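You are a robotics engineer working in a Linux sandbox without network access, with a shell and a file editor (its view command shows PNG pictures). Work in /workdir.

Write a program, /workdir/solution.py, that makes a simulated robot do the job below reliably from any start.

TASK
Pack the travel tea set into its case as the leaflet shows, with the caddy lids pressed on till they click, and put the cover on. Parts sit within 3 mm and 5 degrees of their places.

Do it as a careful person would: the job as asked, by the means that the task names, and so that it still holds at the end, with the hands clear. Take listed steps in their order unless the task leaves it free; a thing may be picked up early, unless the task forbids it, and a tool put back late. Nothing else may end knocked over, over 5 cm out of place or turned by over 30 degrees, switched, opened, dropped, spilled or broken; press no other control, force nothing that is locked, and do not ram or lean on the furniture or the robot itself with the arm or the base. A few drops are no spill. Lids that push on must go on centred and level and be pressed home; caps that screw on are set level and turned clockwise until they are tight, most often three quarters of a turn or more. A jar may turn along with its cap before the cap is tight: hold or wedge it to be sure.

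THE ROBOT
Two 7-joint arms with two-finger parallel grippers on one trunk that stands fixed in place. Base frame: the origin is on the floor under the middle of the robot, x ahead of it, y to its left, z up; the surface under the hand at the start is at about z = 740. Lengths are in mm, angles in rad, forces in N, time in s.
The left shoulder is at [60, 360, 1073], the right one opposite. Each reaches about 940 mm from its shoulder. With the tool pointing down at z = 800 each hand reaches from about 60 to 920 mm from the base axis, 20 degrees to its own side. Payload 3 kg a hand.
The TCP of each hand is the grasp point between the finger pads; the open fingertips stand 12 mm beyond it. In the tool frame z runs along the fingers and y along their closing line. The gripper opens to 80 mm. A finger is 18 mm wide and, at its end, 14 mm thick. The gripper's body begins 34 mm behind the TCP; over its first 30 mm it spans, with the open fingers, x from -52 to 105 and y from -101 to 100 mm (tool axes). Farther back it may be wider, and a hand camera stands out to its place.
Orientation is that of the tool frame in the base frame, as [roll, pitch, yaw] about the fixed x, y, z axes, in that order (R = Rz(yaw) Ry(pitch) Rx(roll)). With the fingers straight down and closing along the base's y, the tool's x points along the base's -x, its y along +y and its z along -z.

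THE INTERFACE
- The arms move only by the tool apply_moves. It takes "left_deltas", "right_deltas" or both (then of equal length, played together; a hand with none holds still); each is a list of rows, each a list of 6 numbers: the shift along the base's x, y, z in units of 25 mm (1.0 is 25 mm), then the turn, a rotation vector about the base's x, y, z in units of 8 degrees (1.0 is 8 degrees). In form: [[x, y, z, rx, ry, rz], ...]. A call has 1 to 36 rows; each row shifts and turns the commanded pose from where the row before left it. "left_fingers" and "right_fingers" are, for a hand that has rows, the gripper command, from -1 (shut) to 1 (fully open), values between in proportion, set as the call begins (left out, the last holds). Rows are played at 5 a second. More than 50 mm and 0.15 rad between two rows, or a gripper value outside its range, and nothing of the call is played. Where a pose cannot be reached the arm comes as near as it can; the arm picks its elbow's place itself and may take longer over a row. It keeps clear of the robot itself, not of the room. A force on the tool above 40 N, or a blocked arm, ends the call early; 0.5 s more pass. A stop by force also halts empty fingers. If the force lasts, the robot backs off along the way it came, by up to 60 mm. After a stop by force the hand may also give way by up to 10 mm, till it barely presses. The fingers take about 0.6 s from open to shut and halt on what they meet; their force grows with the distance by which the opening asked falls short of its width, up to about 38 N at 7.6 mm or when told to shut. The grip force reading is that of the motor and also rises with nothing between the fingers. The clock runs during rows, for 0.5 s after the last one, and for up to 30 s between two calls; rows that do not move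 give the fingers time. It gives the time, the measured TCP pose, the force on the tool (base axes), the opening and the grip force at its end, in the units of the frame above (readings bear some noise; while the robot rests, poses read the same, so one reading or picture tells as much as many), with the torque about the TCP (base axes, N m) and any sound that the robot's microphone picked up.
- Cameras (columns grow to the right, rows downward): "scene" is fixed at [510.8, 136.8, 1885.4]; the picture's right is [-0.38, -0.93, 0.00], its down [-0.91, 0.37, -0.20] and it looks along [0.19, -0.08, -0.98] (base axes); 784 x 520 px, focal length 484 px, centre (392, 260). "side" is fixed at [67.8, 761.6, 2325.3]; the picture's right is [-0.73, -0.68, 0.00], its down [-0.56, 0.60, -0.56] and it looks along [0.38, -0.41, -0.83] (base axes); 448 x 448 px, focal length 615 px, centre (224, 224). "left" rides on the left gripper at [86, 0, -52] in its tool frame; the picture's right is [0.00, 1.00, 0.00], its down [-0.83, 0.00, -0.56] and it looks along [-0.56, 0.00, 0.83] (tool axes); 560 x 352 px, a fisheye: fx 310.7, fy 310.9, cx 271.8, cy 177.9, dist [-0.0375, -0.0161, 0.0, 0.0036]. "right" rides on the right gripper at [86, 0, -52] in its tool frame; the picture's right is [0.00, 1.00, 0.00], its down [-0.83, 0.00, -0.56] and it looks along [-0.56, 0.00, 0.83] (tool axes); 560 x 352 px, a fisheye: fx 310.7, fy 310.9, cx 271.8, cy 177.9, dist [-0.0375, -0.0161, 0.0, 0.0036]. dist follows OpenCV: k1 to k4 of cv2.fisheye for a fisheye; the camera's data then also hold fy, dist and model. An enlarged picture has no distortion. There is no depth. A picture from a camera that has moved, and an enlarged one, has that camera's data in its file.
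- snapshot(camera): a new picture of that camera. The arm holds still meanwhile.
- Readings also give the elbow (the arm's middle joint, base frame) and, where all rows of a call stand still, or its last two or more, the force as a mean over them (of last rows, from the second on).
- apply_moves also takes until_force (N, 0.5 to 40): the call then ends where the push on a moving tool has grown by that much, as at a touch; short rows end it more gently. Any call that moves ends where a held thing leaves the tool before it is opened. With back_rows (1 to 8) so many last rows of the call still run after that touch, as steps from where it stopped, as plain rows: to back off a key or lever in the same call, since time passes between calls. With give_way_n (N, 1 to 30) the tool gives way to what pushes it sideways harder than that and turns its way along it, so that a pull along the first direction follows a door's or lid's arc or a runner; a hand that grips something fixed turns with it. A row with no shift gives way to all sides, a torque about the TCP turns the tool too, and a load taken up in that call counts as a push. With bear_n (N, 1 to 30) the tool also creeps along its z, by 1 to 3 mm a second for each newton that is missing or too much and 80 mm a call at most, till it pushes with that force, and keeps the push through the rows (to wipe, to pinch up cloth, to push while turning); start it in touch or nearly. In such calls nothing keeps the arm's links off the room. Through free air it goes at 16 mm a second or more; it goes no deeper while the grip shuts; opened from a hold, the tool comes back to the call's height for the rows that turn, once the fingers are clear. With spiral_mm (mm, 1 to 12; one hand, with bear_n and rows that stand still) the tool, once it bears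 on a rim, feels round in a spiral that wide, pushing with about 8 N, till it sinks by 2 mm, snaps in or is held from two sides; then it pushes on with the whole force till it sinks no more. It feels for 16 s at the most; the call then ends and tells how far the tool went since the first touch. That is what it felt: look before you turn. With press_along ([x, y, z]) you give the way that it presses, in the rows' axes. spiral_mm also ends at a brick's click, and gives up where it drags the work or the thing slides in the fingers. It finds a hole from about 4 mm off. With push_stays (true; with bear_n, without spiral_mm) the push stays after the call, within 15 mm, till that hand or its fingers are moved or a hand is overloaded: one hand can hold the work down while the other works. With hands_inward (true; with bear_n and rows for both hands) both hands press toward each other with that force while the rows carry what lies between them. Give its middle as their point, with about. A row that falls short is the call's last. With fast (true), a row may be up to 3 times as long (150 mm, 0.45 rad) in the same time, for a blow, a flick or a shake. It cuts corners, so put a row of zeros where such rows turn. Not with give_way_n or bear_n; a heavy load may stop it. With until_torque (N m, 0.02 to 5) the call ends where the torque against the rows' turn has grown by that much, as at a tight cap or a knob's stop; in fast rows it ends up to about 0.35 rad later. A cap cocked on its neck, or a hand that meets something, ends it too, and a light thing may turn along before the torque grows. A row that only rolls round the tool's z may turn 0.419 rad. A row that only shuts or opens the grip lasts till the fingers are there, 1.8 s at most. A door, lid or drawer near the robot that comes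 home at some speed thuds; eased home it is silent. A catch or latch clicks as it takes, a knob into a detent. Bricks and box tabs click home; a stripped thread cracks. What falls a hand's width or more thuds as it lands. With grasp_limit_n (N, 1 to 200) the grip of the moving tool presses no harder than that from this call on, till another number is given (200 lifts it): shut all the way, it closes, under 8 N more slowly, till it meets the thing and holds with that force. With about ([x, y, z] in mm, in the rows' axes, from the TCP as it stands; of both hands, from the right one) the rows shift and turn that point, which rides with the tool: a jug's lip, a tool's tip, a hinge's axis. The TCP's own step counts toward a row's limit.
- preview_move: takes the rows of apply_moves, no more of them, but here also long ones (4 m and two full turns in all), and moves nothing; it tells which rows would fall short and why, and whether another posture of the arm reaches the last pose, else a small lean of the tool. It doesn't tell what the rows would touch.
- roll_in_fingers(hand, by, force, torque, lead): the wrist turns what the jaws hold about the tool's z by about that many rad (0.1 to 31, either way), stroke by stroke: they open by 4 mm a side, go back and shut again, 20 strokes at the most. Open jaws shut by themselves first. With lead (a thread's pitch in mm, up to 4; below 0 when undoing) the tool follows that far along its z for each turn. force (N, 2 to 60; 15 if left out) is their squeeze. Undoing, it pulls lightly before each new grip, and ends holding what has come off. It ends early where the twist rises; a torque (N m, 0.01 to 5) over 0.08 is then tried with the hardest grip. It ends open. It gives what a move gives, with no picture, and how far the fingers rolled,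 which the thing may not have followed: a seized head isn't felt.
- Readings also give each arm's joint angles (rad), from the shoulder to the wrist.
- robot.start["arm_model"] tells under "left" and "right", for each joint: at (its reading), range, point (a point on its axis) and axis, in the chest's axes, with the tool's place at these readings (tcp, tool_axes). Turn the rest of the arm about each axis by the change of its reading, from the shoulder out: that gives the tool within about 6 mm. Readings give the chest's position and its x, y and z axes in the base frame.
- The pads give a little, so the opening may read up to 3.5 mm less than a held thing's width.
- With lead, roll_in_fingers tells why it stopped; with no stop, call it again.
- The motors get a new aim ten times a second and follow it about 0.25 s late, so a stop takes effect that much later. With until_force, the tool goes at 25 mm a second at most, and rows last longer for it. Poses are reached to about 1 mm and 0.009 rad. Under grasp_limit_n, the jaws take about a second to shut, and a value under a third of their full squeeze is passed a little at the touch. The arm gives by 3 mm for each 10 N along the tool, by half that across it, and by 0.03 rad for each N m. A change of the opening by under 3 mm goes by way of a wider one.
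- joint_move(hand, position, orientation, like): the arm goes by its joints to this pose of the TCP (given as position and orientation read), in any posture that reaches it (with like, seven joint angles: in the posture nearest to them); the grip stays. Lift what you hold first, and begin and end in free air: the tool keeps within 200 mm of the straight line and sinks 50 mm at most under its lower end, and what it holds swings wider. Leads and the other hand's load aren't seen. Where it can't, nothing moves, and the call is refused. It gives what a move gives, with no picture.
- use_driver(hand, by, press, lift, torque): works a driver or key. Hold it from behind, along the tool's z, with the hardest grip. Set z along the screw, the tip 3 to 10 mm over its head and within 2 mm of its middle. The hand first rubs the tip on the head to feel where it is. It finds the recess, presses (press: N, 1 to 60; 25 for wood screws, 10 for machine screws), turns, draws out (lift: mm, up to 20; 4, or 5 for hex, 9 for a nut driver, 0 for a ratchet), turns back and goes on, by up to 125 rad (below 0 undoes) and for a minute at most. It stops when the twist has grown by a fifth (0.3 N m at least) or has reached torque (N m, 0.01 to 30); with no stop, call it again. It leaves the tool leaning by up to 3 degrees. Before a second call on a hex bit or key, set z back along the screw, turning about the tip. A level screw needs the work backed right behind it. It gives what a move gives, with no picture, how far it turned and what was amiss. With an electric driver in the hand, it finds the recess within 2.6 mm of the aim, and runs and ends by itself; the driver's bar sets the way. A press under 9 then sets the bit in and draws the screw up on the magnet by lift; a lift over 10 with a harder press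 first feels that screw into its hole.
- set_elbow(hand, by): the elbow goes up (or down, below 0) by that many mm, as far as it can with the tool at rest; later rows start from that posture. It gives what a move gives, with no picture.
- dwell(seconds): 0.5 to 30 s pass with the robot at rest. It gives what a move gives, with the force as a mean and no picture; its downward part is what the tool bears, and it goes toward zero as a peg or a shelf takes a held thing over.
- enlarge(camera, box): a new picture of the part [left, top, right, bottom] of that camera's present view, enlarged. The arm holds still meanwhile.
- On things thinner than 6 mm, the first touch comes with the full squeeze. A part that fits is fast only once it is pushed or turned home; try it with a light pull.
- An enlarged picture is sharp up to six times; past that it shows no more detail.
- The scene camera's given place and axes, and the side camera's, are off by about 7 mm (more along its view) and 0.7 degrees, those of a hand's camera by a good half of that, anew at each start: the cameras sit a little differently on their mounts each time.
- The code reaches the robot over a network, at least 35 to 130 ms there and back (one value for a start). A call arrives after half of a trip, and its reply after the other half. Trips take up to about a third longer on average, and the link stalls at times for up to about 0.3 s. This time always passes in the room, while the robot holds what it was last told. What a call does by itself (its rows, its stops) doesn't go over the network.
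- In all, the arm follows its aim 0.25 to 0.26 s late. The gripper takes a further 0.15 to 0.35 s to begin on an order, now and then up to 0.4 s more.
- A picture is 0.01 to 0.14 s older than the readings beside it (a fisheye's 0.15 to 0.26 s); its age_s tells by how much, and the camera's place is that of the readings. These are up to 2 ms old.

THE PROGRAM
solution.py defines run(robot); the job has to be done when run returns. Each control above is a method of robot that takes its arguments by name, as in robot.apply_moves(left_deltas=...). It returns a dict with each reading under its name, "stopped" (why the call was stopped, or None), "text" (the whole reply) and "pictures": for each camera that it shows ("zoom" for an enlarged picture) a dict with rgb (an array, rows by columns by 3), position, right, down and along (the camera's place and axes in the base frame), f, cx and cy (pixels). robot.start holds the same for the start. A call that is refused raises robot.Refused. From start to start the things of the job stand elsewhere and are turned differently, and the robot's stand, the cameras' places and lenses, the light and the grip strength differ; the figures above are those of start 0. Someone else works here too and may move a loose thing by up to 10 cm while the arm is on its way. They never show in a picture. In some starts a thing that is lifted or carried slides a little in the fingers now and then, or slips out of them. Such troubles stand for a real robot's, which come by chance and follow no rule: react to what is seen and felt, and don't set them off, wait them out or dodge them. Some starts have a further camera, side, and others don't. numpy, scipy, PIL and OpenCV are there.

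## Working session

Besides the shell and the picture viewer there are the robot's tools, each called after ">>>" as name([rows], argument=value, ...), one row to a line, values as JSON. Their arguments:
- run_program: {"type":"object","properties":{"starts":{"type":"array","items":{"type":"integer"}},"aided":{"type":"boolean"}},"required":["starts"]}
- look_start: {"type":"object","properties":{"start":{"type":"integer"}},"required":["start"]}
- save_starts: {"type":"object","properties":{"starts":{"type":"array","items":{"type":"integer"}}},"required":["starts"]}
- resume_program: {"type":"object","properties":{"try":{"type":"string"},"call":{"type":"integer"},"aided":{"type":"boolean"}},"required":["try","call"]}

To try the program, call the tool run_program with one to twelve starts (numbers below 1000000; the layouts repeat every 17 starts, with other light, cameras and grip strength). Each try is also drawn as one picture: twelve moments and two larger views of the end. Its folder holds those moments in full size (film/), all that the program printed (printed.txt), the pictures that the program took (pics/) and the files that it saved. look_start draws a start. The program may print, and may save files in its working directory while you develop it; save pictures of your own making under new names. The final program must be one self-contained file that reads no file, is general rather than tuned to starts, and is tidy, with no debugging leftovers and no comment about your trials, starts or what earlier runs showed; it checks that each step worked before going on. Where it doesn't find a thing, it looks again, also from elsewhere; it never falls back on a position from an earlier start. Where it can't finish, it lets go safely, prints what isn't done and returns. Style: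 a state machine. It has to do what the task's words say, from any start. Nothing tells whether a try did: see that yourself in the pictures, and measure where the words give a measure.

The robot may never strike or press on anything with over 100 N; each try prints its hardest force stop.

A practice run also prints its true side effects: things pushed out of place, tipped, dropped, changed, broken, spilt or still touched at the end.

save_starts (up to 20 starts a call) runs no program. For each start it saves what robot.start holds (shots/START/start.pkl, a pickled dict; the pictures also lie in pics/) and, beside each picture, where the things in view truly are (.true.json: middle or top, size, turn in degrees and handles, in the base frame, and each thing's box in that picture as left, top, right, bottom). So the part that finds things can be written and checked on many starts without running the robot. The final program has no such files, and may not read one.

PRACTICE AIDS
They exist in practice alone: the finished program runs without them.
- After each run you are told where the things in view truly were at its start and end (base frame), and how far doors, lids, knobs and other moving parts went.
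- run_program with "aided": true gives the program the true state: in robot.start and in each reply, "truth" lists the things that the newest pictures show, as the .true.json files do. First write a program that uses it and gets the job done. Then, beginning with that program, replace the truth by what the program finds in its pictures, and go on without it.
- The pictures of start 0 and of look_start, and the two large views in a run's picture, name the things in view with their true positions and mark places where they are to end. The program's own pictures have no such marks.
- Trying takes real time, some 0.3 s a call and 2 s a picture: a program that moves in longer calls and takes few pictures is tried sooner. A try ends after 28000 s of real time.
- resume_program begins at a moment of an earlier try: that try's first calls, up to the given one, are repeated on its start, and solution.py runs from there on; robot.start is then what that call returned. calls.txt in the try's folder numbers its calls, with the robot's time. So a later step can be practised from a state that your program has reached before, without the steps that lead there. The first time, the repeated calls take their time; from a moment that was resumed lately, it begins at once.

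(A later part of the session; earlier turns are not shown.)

```bash
cd /workdir && cat src/d_robot.py dev/drv1.py dev/mont.py
```

```text
# ---------------------------------------------------------------- the robot

TOOL_DOWN = np.diag([-1.0, 1.0, -1.0])
CAMERA_PLACE = np.array([86.0, 0.0, -52.0])     # in the tool frame
CAMERA_AXIS = np.array([-0.5624, 0.0, 0.8269])
FULL_OPENING = 80.0


class Trouble(Exception):
    """Something did not go as planned; the job takes stock and tries again."""


def tool_axes(yaw, tilt=0.0, toward=0.0):
    """Fingers down and turned by yaw, then tilted so that they point toward a heading."""
    return rot(heading(toward - np.pi / 2) * tilt) @ rot(UP * yaw) @ TOOL_DOWN


class Arm:
    """One arm: its readings, the pose that it was last told, and its reach."""
    UPPER_ARM, FOREARM, FOREARM_BEND, WRIST_OFFSET, HAND_LENGTH = 326.6, 392.8, 0.2116, 88.0, 207.0

    def __init__(self, rig, name):
        self.rig, self.name, self.side = rig, name, 1 if name == "left" else -1
        start = rig.robot.start
        self.shoulder = np.add(start["chest position"], start["arm_model"][name]["point"][0])
        self.aim, self.opening = self.pose, FULL_OPENING

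    def reading(self, what):
        return self.rig.readings[f"{self.name}_{what}"]

    @property
    def pose(self):
        return make_pose(self.reading("position"), Rotation.from_euler("xyz", self.reading("orientation")).as_matrix())

    @property
    def width(self):
        return self.reading("width")

    def bearing(self, position):
        return np.arctan2(position[..., 1] - self.shoulder[1], position[..., 0] - self.shoulder[0])

    def posture(self, poses):
        """For tool poses, with the elbow up: the reach to spare, the wrist's bend and the hand's turn.

        The turn is that of the last joint: 0 with the camera toward the shoulder.
        """
        along_tool = poses[..., :3, 2]
        flange = poses[..., :3, 3] - self.HAND_LENGTH * along_tool
        forearm = unit((flange - self.shoulder) * (1, 1, 0))
        for _ in range(4):
            outward = unit(forearm - along_tool * (forearm * along_tool).sum(-1, keepdims=True))
            line = flange - self.WRIST_OFFSET * outward - self.shoulder
            span = norm(line)
            cosine = (span ** 2 + self.FOREARM ** 2 - self.UPPER_ARM ** 2) / (2 * span * self.FOREARM)
            slope = np.arcsin(line[..., 2] / span) - np.arccos(np.clip(cosine, -1, 1)) - self.FOREARM_BEND
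            forearm = unit(line * (1, 1, 0)) * np.cos(slope)[..., None] + UP * np.sin(slope)[..., None]
        bend = np.arccos((forearm * along_tool).sum(-1))
        turn = np.arctan2(-self.side * (outward * poses[..., :3, 1]).sum(-1), -(outward * poses[..., :3, 0]).sum(-1))
        return self.UPPER_ARM + self.FOREARM - span, bend, wrap(turn + np.pi / 4) - np.pi / 4

    def reaches(self, poses, spare=3.0):
        left, bend, turn = self.posture(poses)
        return (left > spare) & (left < 400) & (bend > 0.4) & (turn > -192 * DEG) & (turn < 95 * DEG)

    def _split(self, pose):
        """A pose as (x, y, z, tilt about x, tilt about y, yaw), the yaw within the hand's range."""
        axis = np.cross(-UP, pose[:3, 2])
        tilt = unit(axis) * np.arctan2(norm(axis), -pose[2, 2])
        yaw = yaw_of(rot(-tilt) @ pose[:3, :3] @ TOOL_DOWN)
        middle = self.bearing(pose[:3, 3]) - self.side * np.pi / 4
        return np.r_[pose[:3, 3], tilt[:2], wrap(yaw - middle) + middle]

    def between(self, first, last, shares):
        a, b = self._split(first), self._split(last)
        return [make_pose(x[:3], rot([x[3], x[4], 0]) @ tool_axes(x[5])) for x in a + np.outer(shares, b - a)]

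    def route(self, stops, stride=46.0, ease=False):
        """Poses, one a row, from the present aim through the stops."""
        poses, here = [], self.aim
        for stop in stops:
            change = self._split(stop) - self._split(here)
            rows = max(norm(change[:3]) / stride, norm(change[3:]) / 0.14, 1e-6)
            count = int(np.ceil(rows * (1.3 if ease else 1.0)))
            shares = np.arange(1, count + 1) / count
            if ease:
                shares -= 0.28 * np.sin(2 * np.pi * shares) / (2 * np.pi)
            poses += self.between(here, stop, shares)
            here = stop
        return poses

    def rows(self, poses):
        """The rows for these poses; the aim moves on to the last one."""
        rows = []
        for pose in poses:
            turn = rotvec(pose[:3, :3] @ self.aim[:3, :3].T)
            rows.append(np.r_[(pose[:3, 3] - self.aim[:3, 3]) / 25, turn / (8 * DEG)].round(5).tolist())
            self.aim = pose
        return rows

    def play(self, poses, opening=None, **options):
        """Plays poses, one a row. Returns why the arm stopped early, or None."""
        if opening is not None:
            self.opening = float(np.clip(opening, 0, FULL_OPENING))
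            options[f"{self.name}_fingers"] = 2 * self.opening / FULL_OPENING - 1
        for first in range(0, len(poses), 36):
            rows = {f"{self.name}_deltas": self.rows(poses[first:first + 36])}
            stopped = self.rig.call("apply_moves", **rows, **options)["stopped"]
            if stopped or norm(self.pose[:3, 3] - self.aim[:3, 3]) > 6:
                self.aim = self.pose
                return stopped or "fell short"
        return None

    def move(self, *stops, opening=None, rest=1, stride=46.0, ease=False):
        """Goes through the stops in free air."""
        stopped = self.play(self.route(stops, stride, ease) + [stops[-1]] * rest, opening)
        if stopped:
            raise Trouble(f"the {self.name} arm stopped on its way: {stopped}")

    def viewpoint(self, target, distance, axes):
        return make_pose(target - axes @ (CAMERA_PLACE + distance * CAMERA_AXIS), axes)

    def home(self):
        return make_pose(self.shoulder + (350, self.side * 70, -40), tool_axes(0.0))


class Rig:
    """The robot's arms and cameras."""

    def __init__(self, robot):
        self.robot, self.readings, self.heard = robot, dict(robot.start), ""
        self.arms = [Arm(self, "left"), Arm(self, "right")]
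        self.mounts = {camera: np.zeros(6) for camera in ("scene", "left", "right")}

    def call(self, control, **arguments):
        reply = getattr(self.robot, control)(**arguments)
        self.readings.update(reply)
        return reply

    def lens(self, camera):
        """The camera's whole view, from where it is now."""
        data = self.robot.start["pictures"][camera]
        for arm in self.arms:
            if arm.name == camera:
                start = self.robot.start
                axes = Rotation.from_euler("xyz", start[f"{camera}_orientation"]).as_matrix()
                moved = arm.pose @ inverse(make_pose(start[f"{camera}_position"], axes))
                data = dict(data, position=carry(moved, data["position"]),
                            **{key: moved[:3, :3] @ data[key] for key in ("right", "down", "along")})
        return Lens(data, self.mounts[camera])

    def _enlarge(self, camera, low, high):
        return self.call("enlarge", camera=camera, box=np.r_[low, high].round(1).tolist())["pictures"]["zoom"]

    def look(self, camera, points):
        """An enlarged picture of the part of the camera's view that holds the points."""
        lens = self.lens(camera)
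        pixels = np.clip(lens.project(points), 0, lens.size)
        low, high = pixels.min(0) - 4, pixels.max(0) + 4
        half = np.maximum(high - low, 60) / 2
        middle = np.clip((low + high) / 2, np.minimum(half, lens.size / 2), np.maximum(lens.size - half, lens.size / 2))
        data = self._enlarge(camera, np.maximum(middle - half, 0), np.minimum(middle + half, lens.size))
        blockers = [Thing(Kind("finger", "black", [block]), arm.pose)
                    for arm in self.arms if arm.name == camera for block in fingers(arm.width)]
        return View(data, self.mounts[camera], blockers)

    def panorama(self, corners, mm_per_pixel=0.8):
        """The scene camera's view of a flat region, put together from enlarged pictures."""
        lens = self.lens("scene")
        zoom = max(1.0, 1 / (mm_per_pixel * lens.pixels_per_mm(corners.mean(0))))
        outline = lens.project(corners).astype(np.float32)
        low, high = np.maximum(outline.min(0), 0), np.minimum(outline.max(0), lens.size)
        tile = lens.size / zoom
        counts = np.ceil((high - low) / (tile - 2)).astype(int)
        whole = dict(lens.data, f=lens.data["f"] * zoom, cx=(lens.data["cx"] - low[0]) * zoom,
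                     cy=(lens.data["cy"] - low[1]) * zoom)
        whole["rgb"] = np.zeros((*np.ceil((high - low) * zoom).astype(int)[::-1], 3), np.uint8)
        for index in np.ndindex(*counts):
            corner = np.minimum(low + (tile - 2) * index, lens.size - tile)
            square = (corner + tile * np.array([(0, 0), (1, 0), (1, 1), (0, 1)])).astype(np.float32)
            if cv2.intersectConvexConvex(square, cv2.convexHull(outline))[0] > 0:
                data = self._enlarge("scene", corner, corner + tile)
                scale = whole["f"] / data["f"]
                warp = np.array([[scale, 0, whole["cx"] - 0.5 - scale * (data["cx"] - 0.5)],
                                 [0, scale, whole["cy"] - 0.5 - scale * (data["cy"] - 0.5)]])
                cv2.warpAffine(data["rgb"], warp, whole["rgb"].shape[1::-1], whole["rgb"], cv2.INTER_LINEAR,
                               cv2.BORDER_TRANSPARENT)
        return View(whole, self.mounts["scene"])

import pickle, time
def run(robot):
    rig=Rig(robot); table=740.; np.set_printoptions(precision=2,suppress=True,linewidth=170)
    for a in rig.arms: a.move(shifted(a.aim,UP*max(0,1030-a.aim[2,3])),a.home(),rest=0)
    t=time.process_time()
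    v=View(rig.call('snapshot',camera='scene')['pictures']['scene'],rig.mounts['scene'])
    g=Search(v,table).guesses(CASE); case=Thing(CASE,g[0]); print('coarse',case.position,yaw_of(case.pose)/DEG,time.process_time()-t)
    keep={}
    for a in rig.arms:
        views=[]; b=a.bearing(case.position)
        for turn,tilt in((-60,0),(20,10),(90,22),(165,28)):
            P=a.viewpoint(case.middle+UP*18,290,tool_axes(b-a.side*turn*DEG,tilt*DEG,b))
            print(a.name,P[:3,3],np.array(a.posture(P)))
            if not a.reaches(P): continue
            a.move(P,rest=2); print('   err',a.pose[:3,3]-P[:3,3],a.reading('joint angles'))
            views.append(rig.look(a.name,case.middle+(case.skin()-case.middle)*1.15))
        a.move(a.home(),rest=0)
        t=time.process_time()
        rig.mounts[a.name],left=calibrate(views,case,[],rig.mounts[a.name],[30,30,5,1e-6,1e-6,.1])
        print(a.name,len(views),rig.mounts[a.name][:3],rig.mounts[a.name][3:]/DEG,left,case.position,yaw_of(case.pose)/DEG,time.process_time()-t)
    table=case.position[2]
    corners=np.array([(x,y,table) for x,y in((560,-660),(1100,-660),(1100,560),(560,560))])
    v=rig.panorama(corners)
    rig.mounts['scene'],left=calibrate([v],case,[],rig.mounts['scene'],np.full(6,1e-6)); print('scene',rig.mounts['scene'][:3],rig.mounts['scene'][3:]/DEG,left)
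    pickle.dump(dict(data=v.data,mounts=rig.mounts,case=case.pose),open('pano.pkl','wb'))
import sys
from PIL import Image, ImageDraw
def mont(files,out,cols=3,size=None,rot=0):
    ims=[Image.open(f).convert('RGB').rotate(rot) for f in files]
    w=size or max(i.width for i in ims); 
    if size: ims=[i.resize((int(i.width*size/max(i.size)),int(i.height*size/max(i.size))),Image.LANCZOS) for i in ims]
    h=max(i.height for i in ims)
    W=Image.new('RGB',(w*cols,h*((len(ims)+cols-1)//cols)))
    for k,i in enumerate(ims):
        ImageDraw.Draw(i).text((3,3),files[k].split('/')[-1],fill=(255,255,0)); W.paste(i,((k%cols)*w,(k//cols)*h))
    W.save(out)
if __name__=='__main__':
    a=sys.argv; mont(a[5:],a[1],int(a[2]),int(a[3]) or None,int(a[4]))
```

>>> run_program(starts=[0,1,2,3,4,5,6,7,8])

```text
start 0: the program ran to its end; ended at 48 s after 26 calls; force stops 0; side effects: none; picture: runs/005_start0/film.png
truly, at the start (base frame, mm): tea case middle [787.0, -55.0, 758.0], turned -91.0 degrees; small teapot middle [946.0, -303.0, 765.0], turned -47.0 degrees; tall infuser middle [937.0, -440.0, 761.0], turned -89.0 degrees; small teapot lid middle [812.0, -280.0, 753.0], turned -81.0 degrees; tea pitcher middle [818.0, -369.0, 769.0], turned -96.0 degrees; shallow strainer middle [794.0, -505.0, 753.0], turned -85.0 degrees; tasting cup middle [675.0, 156.0, 756.0], turned -106.0 degrees; tasting cup middle [667.0, 232.0, 756.0], turned -91.0 degrees; tasting cup middle [637.0, 335.0, 756.0], turned -119.0 degrees; tasting cup middle [771.0, 141.0, 756.0], turned -77.0 degrees; tasting cup middle [748.0, 249.0, 756.0], turned -73.0 degrees; tasting cup middle [757.0, 343.0, 756.0], turned -92.0 degrees; red tea caddy middle [637.0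, -174.0, 769.0], turned -100.0 degrees; blue tea caddy middle [736.0, -296.0, 769.0], turned -114.0 degrees; tea scoop middle [682.0, -457.0, 749.0], turned 1.0 degrees; case cover middle [925.0, 250.0, 799.0], turned -90.0 degrees
truly, at the end (base frame, mm): tea case middle [787.0, -55.0, 758.0], turned -91.0 degrees; small teapot middle [946.0, -303.0, 765.0], turned -47.0 degrees; tall infuser middle [937.0, -440.0, 761.0], turned -89.0 degrees; small teapot lid middle [812.0, -280.0, 753.0], turned -81.0 degrees; tea pitcher middle [818.0, -369.0, 769.0], turned -96.0 degrees; shallow strainer middle [794.0, -505.0, 753.0], turned -85.0 degrees; tasting cup middle [675.0, 156.0, 756.0], turned -106.0 degrees; tasting cup middle [667.0, 232.0, 756.0], turned -91.0 degrees; tasting cup middle [637.0, 335.0, 756.0], turned -119.0 degrees; tasting cup middle [771.0, 141.0, 756.0], turned -77.0 degrees; tasting cup middle [748.0, 249.0, 756.0], turned -73.0 degrees; tasting cup middle [757.0, 343.0, 756.0], turned -92.0 degrees; red tea caddy middle [637.0, -174.0, 769.0], turned -100.0 degrees; blue tea caddy middle [736.0, -296.0, 769.0], turned -114.0 degrees; tea scoop middle [682.0, -457.0, 749.0], turned 1.0 degrees; case cover middle [925.0, 250.0, 799.0], turned -90.0 degrees
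coarse [788. -51. 740.] -89.9999993167547 1.50233884
left [721.61 -90.2  963.8 ] [0.53 1.46 1.13]
left [710.43  23.06 948.37] [106.18   0.79  -0.39]
   err [-0.83 -0.16  0.53] [0.473, 0.597, 0.005, 1.58, 0.003, 0.787, -0.387]
left [764.63  50.72 950.13] [107.53   0.54  -1.73]
   err [-0.03  0.08 -1.33] [0.195, 0.661, 0.253, 1.576, -0.19, 0.546, -1.576]
left [778.29 -22.61 976.78] [78.87  0.51 -2.92]
   err [-0.19  0.01 -0.68] [0.126, 0.789, 0.473, 1.395, -0.515, 0.571, -2.63]
left 3 [ 0.68  1.32 -2.68] [-0.15 -0.12  0.02] 0.3001557223791081 [785.66 -54.26 742.91] -91.06637713904867 3.02173295
right [724.21  -7.7  966.71] [47.92  1.18  1.14]
   err [-0.61 -0.4  -1.11] [0.379, 0.766, 0.162, 1.206, -0.12, 1.182, 1.19]
right [ 700.1  -118.93  951.28] [153.99   0.71  -0.4 ]
   err [-0.1   0.43  0.22] [0.012, 0.485, 0.384, 1.803, -0.253, 0.723, -0.227]
right [ 750.77 -152.62  953.04] [155.32   0.45  -1.76]
   err [0.03 0.32 0.36] [-0.234, 0.583, 0.567, 1.792, -0.483, 0.499, -1.381]
right [772.75 -81.35 979.69] [126.95   0.41  -2.93]
   err [-0.25 -0.35  0.71] [-0.26, 0.724, 0.745, 1.63, -0.791, 0.55, -2.442]
right 4 [-1.96 -0.05  7.8 ] [ 0.09 -0.16  0.06] 0.28840027157670545 [787.06 -55.46 740.75] -91.09320883256262 3.716899528000001
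scene [-1.61 -0.64 11.41] [-0.09 -0.31  0.02] 0.27228999736675724

start 1: the program ran to its end; ended at 40 s after 20 calls; force stops 0; side effects: none; picture: runs/005_start1/film.png
truly, at the start (base frame, mm): tea case middle [741.0, -70.0, 758.0], turned -90.0 degrees; small teapot middle [919.0, -213.0, 765.0], turned -64.0 degrees; tall infuser middle [903.0, -364.0, 761.0], turned -86.0 degrees; small teapot lid middle [825.0, -264.0, 753.0], turned -88.0 degrees; tea pitcher middle [821.0, -372.0, 769.0], turned -81.0 degrees; shallow strainer middle [884.0, -478.0, 753.0], turned -62.0 degrees; tasting cup middle [635.0, 171.0, 756.0], turned -90.0 degrees; tasting cup middle [663.0, 257.0, 756.0], turned -77.0 degrees; tasting cup middle [643.0, 348.0, 756.0], turned -111.0 degrees; tasting cup middle [753.0, 157.0, 756.0], turned -102.0 degrees; tasting cup middle [759.0, 231.0, 756.0], turned -95.0 degrees; tasting cup middle [761.0, 363.0, 756.0], turned -102.0 degrees; red tea caddy middle [743.0, -265.0, 769.0], turned -102.0 degrees; blue tea caddy middle [719.0, -330.0, 769.0], turned -86.0 degrees; tea scoop middle [732.0, -446.0, 749.0], turned 14.0 degrees; case cover middle [918.0, 298.0, 799.0], turned -92.0 degrees
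truly, at the end (base frame, mm): tea case middle [741.0, -70.0, 758.0], turned -90.0 degrees; small teapot middle [919.0, -213.0, 765.0], turned -64.0 degrees; tall infuser middle [903.0, -364.0, 761.0], turned -86.0 degrees; small teapot lid middle [825.0, -264.0, 753.0], turned -88.0 degrees; tea pitcher middle [821.0, -372.0, 769.0], turned -81.0 degrees; shallow strainer middle [884.0, -478.0, 753.0], turned -62.0 degrees; tasting cup middle [635.0, 171.0, 756.0], turned -90.0 degrees; tasting cup middle [663.0, 257.0, 756.0], turned -77.0 degrees; tasting cup middle [643.0, 348.0, 756.0], turned -111.0 degrees; tasting cup middle [753.0, 157.0, 756.0], turned -102.0 degrees; tasting cup middle [759.0, 231.0, 756.0], turned -95.0 degrees; tasting cup middle [761.0, 363.0, 756.0], turned -102.0 degrees; red tea caddy middle [743.0, -265.0, 769.0], turned -102.0 degrees; blue tea caddy middle [719.0, -330.0, 769.0], turned -86.0 degrees; tea scoop middle [732.0, -446.0, 749.0], turned 14.0 degrees; case cover middle [918.0, 298.0, 799.0], turned -92.0 degrees
coarse [746. -66. 740.] -89.9999993167547 1.506542822
left [ 678.03 -102.38  963.8 ] [28.55  1.24  1.13]
   err [-2.43 -1.92 -0.7 ] [0.548, 0.866, 0.168, 1.042, -0.136, 1.246, 1.19]
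left [671.6   11.25 948.37] [134.39   0.74  -0.39]
   err [-0.9   1.25 -0.57] [0.171, 0.55, 0.396, 1.716, -0.288, 0.756, -0.213]
left [726.92  36.61 950.13] [135.65   0.48  -1.75]
   err [-2.02 -0.91 -0.63] [-0.063, 0.649, 0.579, 1.703, -0.532, 0.541, -1.361]
left [737.49 -37.22 976.78] [107.17   0.45  -2.93]
   err [-1.19  0.32 -1.08] [-0.07, 0.794, 0.749, 1.531, -0.824, 0.595, -2.443]
left 4 [-0.22 -3.84 -3.06] [-0.21  0.53 -0.51] 0.290979920234907 [741.17 -70.36 739.14] -90.39782992507524 3.5660975720000003
right [679.58 -23.99 962.94] [95.07  1.05  1.14]
   err [-0.98  0.19 -1.04] [0.33, 0.593, 0.209, 1.515, -0.131, 1.047, 1.213]
right [ 655.82 -135.29  947.51] [201.38   0.62  -0.4 ]
   err [-0.92 -0.11 -0.51] [-0.038, 0.363, 0.414, 2.005, -0.225, 0.641, -0.239]
right [ 706.59 -168.83  949.27] [202.27   0.37  -1.79]
right [728.35 -97.49 975.92] [174.39   0.32  -2.94]
right 2 [ 5.41 -1.32  0.56] [ 0.19  0.49 -0.47] 0.20964044347477126 [741.17 -70.57 741.07] -90.93570173957367 2.037262557
scene [1.7  3.26 4.72] [ 0.02  0.1  -1.34] 0.19791591616861773

start 2: the program ran to its end; ended at 44 s after 27 calls; force stops 0; side effects: none; picture: runs/005_start2/film.png
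truly, at the start (base frame, mm): tea case middle [770.0, -52.0, 758.0], turned -88.0 degrees; small teapot middle [939.0, -234.0, 765.0], turned -77.0 degrees; tall infuser middle [904.0, -394.0, 761.0], turned -112.0 degrees; small teapot lid middle [827.0, -248.0, 753.0], turned -79.0 degrees; tea pitcher middle [806.0, -341.0, 769.0], turned -95.0 degrees; shallow strainer middle [823.0, -443.0, 753.0], turned -78.0 degrees; tasting cup middle [640.0, 170.0, 756.0], turned -96.0 degrees; tasting cup middle [677.0, 242.0, 756.0], turned -93.0 degrees; tasting cup middle [675.0, 338.0, 756.0], turned -105.0 degrees; tasting cup middle [761.0, 174.0, 756.0], turned -80.0 degrees; tasting cup middle [765.0, 255.0, 756.0], turned -89.0 degrees; tasting cup middle [753.0, 327.0, 756.0], turned -93.0 degrees; red tea caddy middle [717.0, -264.0, 769.0], turned -105.0 degrees; blue tea caddy middle [717.0, -356.0, 769.0], turned -93.0 degrees; tea scoop middle [705.0, -460.0, 749.0], turned 23.0 degrees; case cover middle [912.0, 264.0, 799.0], turned -89.0 degrees
truly, at the end (base frame, mm): tea case middle [770.0, -52.0, 758.0], turned -88.0 degrees; small teapot middle [939.0, -234.0, 765.0], turned -77.0 degrees; tall infuser middle [904.0, -394.0, 761.0], turned -112.0 degrees; small teapot lid middle [827.0, -248.0, 753.0], turned -79.0 degrees; tea pitcher middle [806.0, -341.0, 769.0], turned -95.0 degrees; shallow strainer middle [823.0, -443.0, 753.0], turned -78.0 degrees; tasting cup middle [640.0, 170.0, 756.0], turned -96.0 degrees; tasting cup middle [677.0, 242.0, 756.0], turned -93.0 degrees; tasting cup middle [675.0, 338.0, 756.0], turned -105.0 degrees; tasting cup middle [761.0, 174.0, 756.0], turned -80.0 degrees; tasting cup middle [765.0,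 255.0, 756.0], turned -89.0 degrees; tasting cup middle [753.0, 327.0, 756.0], turned -93.0 degrees; red tea caddy middle [717.0, -264.0, 769.0], turned -105.0 degrees; blue tea caddy middle [717.0, -356.0, 769.0], turned -93.0 degrees; tea scoop middle [705.0, -460.0, 749.0], turned 23.0 degrees; case cover middle [912.0, 264.0, 799.0], turned -89.0 degrees
coarse [764. -42. 740.] -89.9999993167547 1.3938300249999998
left [697.41 -80.86 963.8 ] [25.62  1.26  1.13]
   err [0.19 2.76 0.8 ] [0.501, 0.881, 0.176, 1.009, -0.14, 1.262, 1.187]
left [686.81  32.46 948.37] [131.44   0.74  -0.39]
   err [-1.01 -1.06  0.73] [0.131, 0.562, 0.407, 1.693, -0.295, 0.768, -0.211]
left [741.15  59.84 950.13] [132.72   0.49  -1.74]
   err [-0.85 -0.04 -0.63] [-0.103, 0.663, 0.588, 1.686, -0.536, 0.55, -1.36]
left [754.43 -13.56 976.78] [104.22   0.45  -2.93]
   err [-0.93  0.06  0.72] [-0.105, 0.806, 0.757, 1.511, -0.824, 0.607, -2.45]
left 4 [ 0.86 -3.24  7.68] [-0.04  0.36 -0.21] 0.25227864824022267 [770.62 -52.77 738.49] -88.63208749926298 3.809018039
right [708.74  -6.79 962.3 ] [61.83  1.13  1.14]
   err [-0.74 -0.11  2.3 ] [0.375, 0.71, 0.175, 1.307, -0.129, 1.134, 1.203]
right [ 685.67 -118.24  946.86] [167.86   0.68  -0.4 ]
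   err [ 0.13  1.24 -0.16] [0.002, 0.459, 0.398, 1.859, -0.251, 0.693, -0.229]
right [ 736.65 -151.46  948.62] [168.91   0.42  -1.77]
   err [-0.25  0.56  0.78] [-0.248, 0.555, 0.578, 1.854, -0.487, 0.466, -1.379]
right [757.97 -79.98 975.27] [140.71   0.38  -2.93]
right 3 [ 0.01  0.49 -4.67] [ 0.02  0.55 -0.27] 0.22997214094671276 [770.72 -52.96 739.56] -88.90211176627484 2.959787906999999
scene [-3.94 -0.47 -1.08] [-0.28  0.27 -0.41] 0.26329610714840984

start 3: the program ran to its end; ended at 42 s after 23 calls; force stops 0; side effects: none; picture: runs/005_start3/film.png
truly, at the start (base frame, mm): tea case middle [768.0, -65.0, 758.0], turned -96.0 degrees; small teapot middle [955.0, -315.0, 765.0], turned -55.0 degrees; tall infuser middle [913.0, -472.0, 761.0], turned -73.0 degrees; small teapot lid middle [847.0, -285.0, 753.0], turned -96.0 degrees; tea pitcher middle [809.0, -369.0, 769.0], turned -107.0 degrees; shallow strainer middle [833.0, -465.0, 753.0], turned -88.0 degrees; tasting cup middle [652.0, 139.0, 756.0], turned -110.0 degrees; tasting cup middle [659.0, 250.0, 756.0], turned -91.0 degrees; tasting cup middle [672.0, 333.0, 756.0], turned -104.0 degrees; tasting cup middle [743.0, 160.0, 756.0], turned -85.0 degrees; tasting cup middle [760.0, 237.0, 756.0], turned -87.0 degrees; tasting cup middle [756.0, 328.0, 756.0], turned -110.0 degrees; red tea caddy middle [733.0, -258.0, 769.0], turned -98.0 degrees; blue tea caddy middle [730.0, -345.0, 769.0], turned -90.0 degrees; tea scoop middle [657.0, -444.0, 749.0], turned 19.0 degrees; case cover middle [925.0, 250.0, 799.0], turned -90.0 degrees
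truly, at the end (base frame, mm): tea case middle [768.0, -65.0, 758.0], turned -96.0 degrees; small teapot middle [955.0, -315.0, 765.0], turned -55.0 degrees; tall infuser middle [913.0, -472.0, 761.0], turned -73.0 degrees; small teapot lid middle [847.0, -285.0, 753.0], turned -96.0 degrees; tea pitcher middle [809.0, -369.0, 769.0], turned -107.0 degrees; shallow strainer middle [833.0, -465.0, 753.0], turned -88.0 degrees; tasting cup middle [652.0, 139.0, 756.0], turned -110.0 degrees; tasting cup middle [659.0, 250.0, 756.0], turned -91.0 degrees; tasting cup middle [672.0, 333.0, 756.0], turned -104.0 degrees; tasting cup middle [743.0, 160.0, 756.0], turned -85.0 degrees; tasting cup middle [760.0, 237.0, 756.0], turned -87.0 degrees; tasting cup middle [756.0, 328.0, 756.0], turned -110.0 degrees; red tea caddy middle [733.0, -258.0, 769.0], turned -98.0 degrees; blue tea caddy middle [730.0, -345.0, 769.0], turned -90.0 degrees; tea scoop middle [657.0, -444.0, 749.0], turned 19.0 degrees; case cover middle [925.0, 250.0, 799.0], turned -90.0 degrees
coarse [770. -84. 740.] -94.9999983175275 1.4011002629999998
left [ 701.91 -120.17  963.8 ] [-0.82  1.5   1.13]
left [695.84  -6.52 948.37] [104.82   0.8   -0.39]
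   err [-0.34 -0.88 -1.37] [0.442, 0.609, 0.098, 1.567, -0.072, 0.792, -0.347]
left [751.24  18.67 950.13] [106.18   0.54  -1.73]
   err [0.16 0.23 0.47] [0.194, 0.672, 0.311, 1.567, -0.248, 0.553, -1.541]
left [761.58 -55.2  976.78] [77.51  0.52 -2.92]
   err [ 1.22 -0.2  -0.18] [0.141, 0.813, 0.522, 1.372, -0.565, 0.593, -2.609]
left 3 [ 7.87  0.38 -0.42] [ 0.17  0.33 -0.32] 0.21326751761966664 [768.22 -65.1  738.75] -96.68887330157159 2.670950577
right [706.97 -18.28 962.55] [68.62  1.11  1.14]
   err [ 2.13  1.98 -1.45] [0.347, 0.703, 0.194, 1.332, -0.14, 1.122, 1.211]
right [ 682.39 -129.41  947.12] [174.71   0.66  -0.4 ]
   err [ 0.31  0.81 -0.12] [-0.031, 0.44, 0.415, 1.892, -0.26, 0.679, -0.223]
right [ 732.92 -163.32  948.88] [175.74   0.41  -1.77]
   err [-0.62 -0.38 -0.98] [-0.281, 0.539, 0.588, 1.885, -0.497, 0.454, -1.368]
right [755.2  -92.14 975.53] [147.6    0.36  -2.94]
right 3 [ 4.13 -6.46 -1.91] [0.22 0.23 0.03] 0.2498315634507782 [768.67 -64.38 737.18] -96.36983382924305 3.2537392920000006
scene [-2.73  0.18 11.78] [-0.62  0.43  0.06] 0.23397568048939582

start 4: the program ran to its end; ended at 50 s after 25 calls; force stops 0; side effects: none; picture: runs/005_start4/film.png
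truly, at the start (base frame, mm): tea case middle [785.0, -56.0, 758.0], turned -86.0 degrees; small teapot middle [922.0, -284.0, 765.0], turned -73.0 degrees; tall infuser middle [911.0, -405.0, 761.0], turned -117.0 degrees; small teapot lid middle [721.0, -254.0, 753.0], turned -77.0 degrees; tea pitcher middle [797.0, -353.0, 769.0], turned -95.0 degrees; shallow strainer middle [817.0, -497.0, 753.0], turned -61.0 degrees; tasting cup middle [628.0, 98.0, 756.0], turned -93.0 degrees; tasting cup middle [687.0, 192.0, 756.0], turned -84.0 degrees; tasting cup middle [675.0, 303.0, 756.0], turned -86.0 degrees; tasting cup middle [767.0, 167.0, 756.0], turned -97.0 degrees; tasting cup middle [771.0, 262.0, 756.0], turned -86.0 degrees; tasting cup middle [753.0, 353.0, 756.0], turned -76.0 degrees; red tea caddy middle [638.0, -214.0, 769.0], turned -100.0 degrees; blue tea caddy middle [716.0, -367.0, 769.0], turned -95.0 degrees; tea scoop middle [694.0, -484.0, 749.0], turned -9.0 degrees; case cover middle [925.0, 250.0, 799.0], turned -90.0 degrees
truly, at the end (base frame, mm): tea case middle [785.0, -56.0, 758.0], turned -86.0 degrees; small teapot middle [922.0, -284.0, 765.0], turned -73.0 degrees; tall infuser middle [911.0, -405.0, 761.0], turned -117.0 degrees; small teapot lid middle [721.0, -254.0, 753.0], turned -77.0 degrees; tea pitcher middle [797.0, -353.0, 769.0], turned -95.0 degrees; shallow strainer middle [817.0, -497.0, 753.0], turned -61.0 degrees; tasting cup middle [628.0, 98.0, 756.0], turned -93.0 degrees; tasting cup middle [687.0, 192.0, 756.0], turned -84.0 degrees; tasting cup middle [675.0, 303.0, 756.0], turned -86.0 degrees; tasting cup middle [767.0, 167.0, 756.0], turned -97.0 degrees; tasting cup middle [771.0, 262.0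, 756.0], turned -86.0 degrees; tasting cup middle [753.0, 353.0, 756.0], turned -76.0 degrees; red tea caddy middle [638.0, -214.0, 769.0], turned -100.0 degrees; blue tea caddy middle [716.0, -367.0, 769.0], turned -95.0 degrees; tea scoop middle [694.0, -484.0, 749.0], turned -9.0 degrees; case cover middle [925.0, 250.0, 799.0], turned -90.0 degrees
coarse [785. -54. 740.] -85.00000031598186 1.3860682350000002
left [718.42 -92.88 963.8 ] [1.67 1.43 1.13]
left [707.78  20.43 948.37] [107.33   0.79  -0.39]
   err [-1.48  0.17  1.03] [0.497, 0.593, -0.019, 1.583, 0.023, 0.792, -0.401]
left [762.12  47.83 950.13] [108.69   0.54  -1.73]
   err [-0.62 -0.23  1.17] [0.215, 0.651, 0.234, 1.583, -0.161, 0.545, -1.59]
left [775.42 -25.56 976.78] [80.03  0.51 -2.92]
   err [-0.42 -0.34  0.52] [0.145, 0.778, 0.456, 1.401, -0.492, 0.569, -2.642]
left 3 [-3.58 -0.45  7.  ] [0.18 0.1  0.69] 0.2562985373171293 [785.44 -55.83 738.37] -85.48980428736623 3.8102135930000003
right [724.07  -9.17 962.17] [49.31  1.17  1.14]
   err [2.13 0.37 1.33] [0.374, 0.773, 0.168, 1.203, -0.127, 1.173, 1.192]
right [ 699.78 -120.36  946.73] [155.25   0.7   -0.4 ]
   err [0.92 1.66 0.77] [0.007, 0.496, 0.391, 1.801, -0.267, 0.717, -0.218]
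right [ 750.4  -154.14  948.49] [156.36   0.44  -1.76]
   err [-0.2  -0.06  0.51] [-0.243, 0.592, 0.574, 1.796, -0.499, 0.497, -1.374]
right [772.5  -82.9  975.15] [128.06   0.4   -2.93]
   err [ 0.1  -0.3   0.45] [-0.281, 0.745, 0.771, 1.628, -0.831, 0.559, -2.424]
right 4 [-3.19 -3.5  -2.07] [-0.44 -0.08 -0.1 ] 0.2768481836195467 [785.18 -55.55 740.67] -85.5374875141694 4.27994558
scene [ 2.78 -3.78  6.69] [0.24 0.06 0.48] 0.2502704954935246

start 5: the program ran to its end; ended at 48 s after 25 calls; force stops 0; side effects: none; picture: runs/005_start5/film.png
truly, at the start (base frame, mm): tea case middle [771.0, -59.0, 758.0], turned -82.0 degrees; small teapot middle [950.0, -256.0, 765.0], turned -72.0 degrees; tall infuser middle [945.0, -415.0, 761.0], turned -71.0 degrees; small teapot lid middle [796.0, -273.0, 753.0], turned -89.0 degrees; tea pitcher middle [833.0, -365.0, 769.0], turned -111.0 degrees; shallow strainer middle [819.0, -460.0, 753.0], turned -61.0 degrees; tasting cup middle [640.0, 171.0, 756.0], turned -98.0 degrees; tasting cup middle [701.0, 247.0, 756.0], turned -87.0 degrees; tasting cup middle [626.0, 365.0, 756.0], turned -83.0 degrees; tasting cup middle [748.0, 167.0, 756.0], turned -106.0 degrees; tasting cup middle [771.0, 246.0, 756.0], turned -90.0 degrees; tasting cup middle [740.0, 346.0, 756.0], turned -65.0 degrees; red tea caddy middle [710.0, -275.0, 769.0], turned -90.0 degrees; blue tea caddy middle [744.0, -362.0, 769.0], turned -106.0 degrees; tea scoop middle [680.0, -469.0, 749.0], turned -21.0 degrees; case cover middle [912.0, 259.0, 799.0], turned -89.0 degrees
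truly, at the end (base frame, mm): tea case middle [771.0, -59.0, 758.0], turned -82.0 degrees; small teapot middle [950.0, -256.0, 765.0], turned -72.0 degrees; tall infuser middle [945.0, -415.0, 761.0], turned -71.0 degrees; small teapot lid middle [796.0, -273.0, 753.0], turned -89.0 degrees; tea pitcher middle [833.0, -365.0, 769.0], turned -111.0 degrees; shallow strainer middle [819.0, -460.0, 753.0], turned -61.0 degrees; tasting cup middle [640.0, 171.0, 756.0], turned -98.0 degrees; tasting cup middle [701.0, 247.0, 756.0], turned -87.0 degrees; tasting cup middle [626.0, 365.0, 756.0], turned -83.0 degrees; tasting cup middle [748.0, 167.0, 756.0], turned -106.0 degrees; tasting cup middle [771.0, 246.0, 756.0], turned -90.0 degrees; tasting cup middle [740.0, 346.0, 756.0], turned -65.0 degrees; red tea caddy middle [710.0, -275.0, 769.0], turned -90.0 degrees; blue tea caddy middle [744.0, -362.0, 769.0], turned -106.0 degrees; tea scoop middle [680.0, -469.0, 749.0], turned -21.0 degrees; case cover middle [912.0, 259.0, 799.0], turned -89.0 degrees
coarse [776. -63. 740.] -80.00000131520906 1.4627218599999998
left [ 708.85 -100.87  963.8 ] [4.97 1.39 1.13]
   err [-0.15  1.17  2.5 ] [0.543, 1.049, 0.182, 0.707, -0.161, 1.396, 1.178]
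left [699.92  12.59 948.37] [110.65   0.78  -0.39]
   err [ 0.18 -1.29  0.03] [0.161, 0.634, 0.41, 1.581, -0.321, 0.817, -0.201]
left [754.66  39.16 950.13] [112.     0.53  -1.73]
   err [ 0.34 -0.16  1.27] [-0.065, 0.731, 0.595, 1.573, -0.557, 0.607, -1.368]
left [766.85 -34.42 976.78] [83.36  0.5  -2.92]
   err [-0.15 -1.58  1.02] [-0.058, 0.89, 0.782, 1.384, -0.852, 0.668, -2.477]
left 4 [-4.13 -4.33  2.23] [ 0.12  0.16 -0.17] 0.27581792583409126 [770.77 -58.94 738.81] -82.2955690706747 3.731886492
right [709.23 -12.5  962.61] [64.03  1.12  1.14]
   err [-0.33  1.3  -1.61] [0.339, 0.716, 0.218, 1.312, -0.161, 1.133, 1.222]
right [ 685.34 -123.77  947.18] [170.1    0.67  -0.4 ]
   err [-0.94  0.77 -0.28] [-0.049, 0.457, 0.443, 1.874, -0.283, 0.688, -0.204]
right [ 736.07 -157.37  948.94] [171.15   0.41  -1.77]
   err [-1.07  0.67 -0.44] [-0.314, 0.571, 0.641, 1.859, -0.559, 0.478, -1.332]
right [757.92 -86.06 975.59] [142.97   0.37  -2.94]
right 3 [-1.18 -3.75 -0.93] [ 0.05  0.05 -0.42] 0.2087009482797059 [770.34 -58.99 741.72] -81.91904722646564 3.4448061290000007
scene [-2.68 -2.72 -1.59] [-0.12 -0.46 -0.23] 0.2091189158362781

start 6: the program ran to its end; ended at 40 s after 23 calls; force stops 0; side effects: none; picture: runs/005_start6/film.png
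truly, at the start (base frame, mm): tea case middle [752.0, -69.0, 758.0], turned -95.0 degrees; small teapot middle [911.0, -231.0, 765.0], turned -95.0 degrees; tall infuser middle [920.0, -341.0, 761.0], turned -87.0 degrees; small teapot lid middle [827.0, -272.0, 753.0], turned -82.0 degrees; tea pitcher middle [815.0, -349.0, 769.0], turned -93.0 degrees; shallow strainer middle [872.0, -440.0, 753.0], turned -80.0 degrees; tasting cup middle [699.0, 165.0, 756.0], turned -87.0 degrees; tasting cup middle [647.0, 246.0, 756.0], turned -98.0 degrees; tasting cup middle [682.0, 332.0, 756.0], turned -74.0 degrees; tasting cup middle [780.0, 134.0, 756.0], turned -89.0 degrees; tasting cup middle [763.0, 243.0, 756.0], turned -87.0 degrees; tasting cup middle [767.0, 361.0, 756.0], turned -87.0 degrees; red tea caddy middle [753.0, -277.0, 769.0], turned -87.0 degrees; blue tea caddy middle [724.0, -368.0, 769.0], turned -102.0 degrees; tea scoop middle [663.0, -473.0, 749.0], turned 33.0 degrees; case cover middle [925.0, 250.0, 799.0], turned -90.0 degrees
truly, at the end (base frame, mm): tea case middle [752.0, -69.0, 758.0], turned -95.0 degrees; small teapot middle [911.0, -231.0, 765.0], turned -95.0 degrees; tall infuser middle [920.0, -341.0, 761.0], turned -87.0 degrees; small teapot lid middle [827.0, -272.0, 753.0], turned -82.0 degrees; tea pitcher middle [815.0, -349.0, 769.0], turned -93.0 degrees; shallow strainer middle [872.0, -440.0, 753.0], turned -80.0 degrees; tasting cup middle [699.0, 165.0, 756.0], turned -87.0 degrees; tasting cup middle [647.0, 246.0, 756.0], turned -98.0 degrees; tasting cup middle [682.0, 332.0, 756.0], turned -74.0 degrees; tasting cup middle [780.0, 134.0, 756.0], turned -89.0 degrees; tasting cup middle [763.0, 243.0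, 756.0], turned -87.0 degrees; tasting cup middle [767.0, 361.0, 756.0], turned -87.0 degrees; red tea caddy middle [753.0, -277.0, 769.0], turned -87.0 degrees; blue tea caddy middle [724.0, -368.0, 769.0], turned -102.0 degrees; tea scoop middle [663.0, -473.0, 749.0], turned 33.0 degrees; case cover middle [925.0, 250.0, 799.0], turned -90.0 degrees
coarse [767. -66. 740.] -94.9999983175275 1.554221842
left [ 699.52 -103.29  963.8 ] [10.91  1.34  1.13]
   err [-1.42 -2.71 -0.6 ] [0.567, 0.99, 0.136, 0.817, -0.115, 1.339, 1.173]
left [691.57  10.24 948.37] [116.63   0.77  -0.39]
   err [ 0.13 -0.94  1.13] [0.201, 0.602, 0.363, 1.616, -0.274, 0.796, -0.227]
left [746.53  36.34 950.13] [117.96   0.52  -1.74]
   err [-0.43 -0.54  0.97] [-0.031, 0.695, 0.553, 1.614, -0.513, 0.572, -1.386]
left [758.1  -37.34 976.78] [89.36  0.49 -2.93]
   err [-0.1  -0.86  0.82] [-0.026, 0.841, 0.723, 1.426, -0.796, 0.634, -2.482]
left 4 [-0.58 -5.05  6.97] [ 0.1  -0.03 -0.35] 0.282960833224964 [752.08 -68.65 738.77] -94.5799805359817 3.6092883889999996
right [690.65 -22.07 962.58] [84.53  1.07  1.14]
   err [-2.25  1.17  1.62] [-0.033, 0.747, 0.717, 1.435, -0.51, 1.152, 1.412]
right [ 666.5  -133.29  947.14] [190.76   0.64  -0.4 ]
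   err [0.4  0.69 0.26] [-0.555, 0.628, 1.007, 1.918, -0.733, 0.801, 0.066]
right [ 717.15 -167.01  948.9 ] [191.69   0.38  -1.78]
right [739.16 -95.74 975.55] [163.7    0.33  -2.94]
right 2 [-3.07  5.05  6.15] [-0.36  0.3  -0.34] 0.19166962320339173 [751.62 -68.93 740.26] -94.62089195690068 2.3971372629999994
scene [1.12 8.4  0.57] [ 0.21  0.55 -0.61] 0.23825993404856213

start 7: the program ran to its end; ended at 48 s after 28 calls; force stops 0; side effects: none; picture: runs/005_start7/film.png
truly, at the start (base frame, mm): tea case middle [774.0, -58.0, 758.0], turned -98.0 degrees; small teapot middle [922.0, -302.0, 765.0], turned -82.0 degrees; tall infuser middle [941.0, -447.0, 761.0], turned -124.0 degrees; small teapot lid middle [837.0, -279.0, 753.0], turned -95.0 degrees; tea pitcher middle [813.0, -371.0, 769.0], turned -107.0 degrees; shallow strainer middle [833.0, -469.0, 753.0], turned -112.0 degrees; tasting cup middle [661.0, 155.0, 756.0], turned -81.0 degrees; tasting cup middle [667.0, 241.0, 756.0], turned -78.0 degrees; tasting cup middle [634.0, 348.0, 756.0], turned -74.0 degrees; tasting cup middle [744.0, 161.0, 756.0], turned -100.0 degrees; tasting cup middle [771.0, 242.0, 756.0], turned -87.0 degrees; tasting cup middle [756.0, 354.0, 756.0], turned -82.0 degrees; red tea caddy middle [622.0, -191.0, 769.0], turned -85.0 degrees; blue tea caddy middle [758.0, -297.0, 769.0], turned -79.0 degrees; tea scoop middle [678.0, -452.0, 749.0], turned 9.0 degrees; case cover middle [918.0, 271.0, 799.0], turned -90.0 degrees
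truly, at the end (base frame, mm): tea case middle [774.0, -58.0, 758.0], turned -98.0 degrees; small teapot middle [922.0, -302.0, 765.0], turned -82.0 degrees; tall infuser middle [941.0, -447.0, 761.0], turned -124.0 degrees; small teapot lid middle [837.0, -279.0, 753.0], turned -95.0 degrees; tea pitcher middle [813.0, -371.0, 769.0], turned -107.0 degrees; shallow strainer middle [833.0, -469.0, 753.0], turned -112.0 degrees; tasting cup middle [661.0, 155.0, 756.0], turned -81.0 degrees; tasting cup middle [667.0, 241.0, 756.0], turned -78.0 degrees; tasting cup middle [634.0, 348.0, 756.0], turned -74.0 degrees; tasting cup middle [744.0, 161.0, 756.0], turned -100.0 degrees; tasting cup middle [771.0, 242.0, 756.0], turned -87.0 degrees; tasting cup middle [756.0, 354.0, 756.0], turned -82.0 degrees; red tea caddy middle [622.0, -191.0, 769.0], turned -85.0 degrees; blue tea caddy middle [758.0, -297.0, 769.0], turned -79.0 degrees; tea scoop middle [678.0, -452.0, 749.0], turned 9.0 degrees; case cover middle [918.0, 271.0, 799.0], turned -90.0 degrees
coarse [773. -57. 740.] -94.9999983175275 1.460605679
left [706.02 -95.18 963.8 ] [10.28  1.34  1.13]
   err [ 1.28 -1.02 -0.6 ] [0.565, 1.012, 0.11, 0.773, -0.094, 1.361, 1.161]
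left [696.57  18.24 948.37] [116.     0.77  -0.39]
   err [ 0.23  0.66 -0.07] [0.208, 0.6, 0.337, 1.616, -0.253, 0.792, -0.241]
left [751.19  45.07 950.13] [117.32   0.52  -1.74]
   err [-0.89 -0.87 -0.03] [-0.026, 0.691, 0.532, 1.611, -0.487, 0.574, -1.396]
left [763.72 -28.46 976.78] [88.72  0.49 -2.92]
   err [ 1.28 -0.64  0.42] [-0.03, 0.841, 0.707, 1.419, -0.775, 0.63, -2.494]
left 4 [-3.46  3.43 -2.7 ] [ 0.08  0.11 -0.63] 0.3306212680527533 [773.65 -58.43 739.56] -97.8690006152875 3.660255805
right [712.15 -11.93 963.37] [60.87  1.13  1.14]
   err [ 1.45 -0.27  0.53] [0.349, 0.724, 0.199, 1.286, -0.145, 1.145, 1.208]
right [ 688.15 -123.18  947.93] [166.93   0.68  -0.4 ]
   err [-0.15 -0.12  0.37] [-0.028, 0.459, 0.421, 1.862, -0.272, 0.693, -0.216]
right [ 738.85 -156.83  949.69] [168.03   0.42  -1.77]
   err [ 0.25 -0.17  0.51] [-0.293, 0.571, 0.62, 1.843, -0.534, 0.487, -1.353]
right [760.76 -85.54 976.34] [139.81   0.38  -2.93]
right 3 [0.32 1.04 5.1 ] [-0.09 -0.32  0.26] 0.20899417724428232 [773.57 -58.6  739.91] -97.25319493814038 3.0821857439999993
scene [ 5.25 -2.01 -2.5 ] [0.18 0.21 0.3 ] 0.25227931390311803

start 8: the program ran to its end; ended at 37 s after 24 calls; force stops 0; side effects: none; picture: runs/005_start8/film.png
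truly, at the start (base frame, mm): tea case middle [715.0, -61.0, 758.0], turned -86.0 degrees; small teapot middle [929.0, -281.0, 765.0], turned -74.0 degrees; tall infuser middle [939.0, -466.0, 761.0], turned -116.0 degrees; small teapot lid middle [813.0, -254.0, 753.0], turned -90.0 degrees; tea pitcher middle [817.0, -346.0, 769.0], turned -75.0 degrees; shallow strainer middle [838.0, -444.0, 753.0], turned -106.0 degrees; tasting cup middle [647.0, 145.0, 756.0], turned -89.0 degrees; tasting cup middle [675.0, 244.0, 756.0], turned -78.0 degrees; tasting cup middle [630.0, 350.0, 756.0], turned -100.0 degrees; tasting cup middle [731.0, 156.0, 756.0], turned -79.0 degrees; tasting cup middle [752.0, 242.0, 756.0], turned -90.0 degrees; tasting cup middle [733.0, 335.0, 756.0], turned -106.0 degrees; red tea caddy middle [739.0, -282.0, 769.0], turned -98.0 degrees; blue tea caddy middle [744.0, -387.0, 769.0], turned -89.0 degrees; tea scoop middle [681.0, -474.0, 749.0], turned 38.0 degrees; case cover middle [912.0, 257.0, 799.0], turned -89.0 degrees
truly, at the end (base frame, mm): tea case middle [715.0, -61.0, 758.0], turned -86.0 degrees; small teapot middle [929.0, -281.0, 765.0], turned -74.0 degrees; tall infuser middle [939.0, -466.0, 761.0], turned -116.0 degrees; small teapot lid middle [813.0, -254.0, 753.0], turned -90.0 degrees; tea pitcher middle [817.0, -346.0, 769.0], turned -75.0 degrees; shallow strainer middle [838.0, -444.0, 753.0], turned -106.0 degrees; tasting cup middle [647.0, 145.0, 756.0], turned -89.0 degrees; tasting cup middle [675.0, 244.0, 756.0], turned -78.0 degrees; tasting cup middle [630.0, 350.0, 756.0], turned -100.0 degrees; tasting cup middle [731.0, 156.0, 756.0], turned -79.0 degrees; tasting cup middle [752.0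, 242.0, 756.0], turned -90.0 degrees; tasting cup middle [733.0, 335.0, 756.0], turned -106.0 degrees; red tea caddy middle [739.0, -282.0, 769.0], turned -98.0 degrees; blue tea caddy middle [744.0, -387.0, 769.0], turned -89.0 degrees; tea scoop middle [681.0, -474.0, 749.0], turned 38.0 degrees; case cover middle [912.0, 257.0, 799.0], turned -89.0 degrees
coarse [722. -42. 740.] -85.00000031598186 1.4662094959999998
left [654.4  -79.06 963.8 ] [61.12  1.13  1.14]
   err [ 1.8  -3.54  2.1 ] [0.49, 0.73, 0.213, 1.276, -0.154, 1.148, 1.216]
left [646.83  34.5  948.37] [167.2    0.68  -0.4 ]
   err [-0.63 -0.7   0.73] [0.099, 0.463, 0.442, 1.859, -0.278, 0.7, -0.211]
left [701.88  60.41 950.13] [168.33   0.42  -1.77]
   err [ 0.92 -0.91  0.87] [-0.141, 0.571, 0.616, 1.84, -0.52, 0.489, -1.356]
left [713.2  -13.31 976.78] [140.11   0.38  -2.93]
left 3 [-3.73  0.48 -0.48] [ 0.17 -0.06  0.02] 0.33157101444739884 [715.12 -61.25 738.13] -85.4066301670634 3.1037880870000003
right [652.35 -16.49 961.93] [115.     1.     1.14]
   err [ 2.05 -2.41  2.77] [0.326, 0.531, 0.232, 1.611, -0.136, 1.014, 1.218]
right [ 631.48 -128.37  946.5 ] [221.45   0.6   -0.4 ]
   err [ 0.32 -0.63  0.4 ] [-0.037, 0.311, 0.428, 2.082, -0.202, 0.613, -0.26]
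right [ 683.1  -160.58  948.25] [222.14   0.34  -1.81]
right [703.01 -88.7  974.91] [194.5    0.28  -2.95]
right 2 [-5.42 -2.01  3.42] [-0.4   0.6   0.02] 0.21059317951073356 [714.58 -61.74 741.39] -86.33322541586519 1.9742230209999994
scene [0.63 9.61 2.73] [ 0.53 -0.49 -0.15] 0.29891660471296494
```

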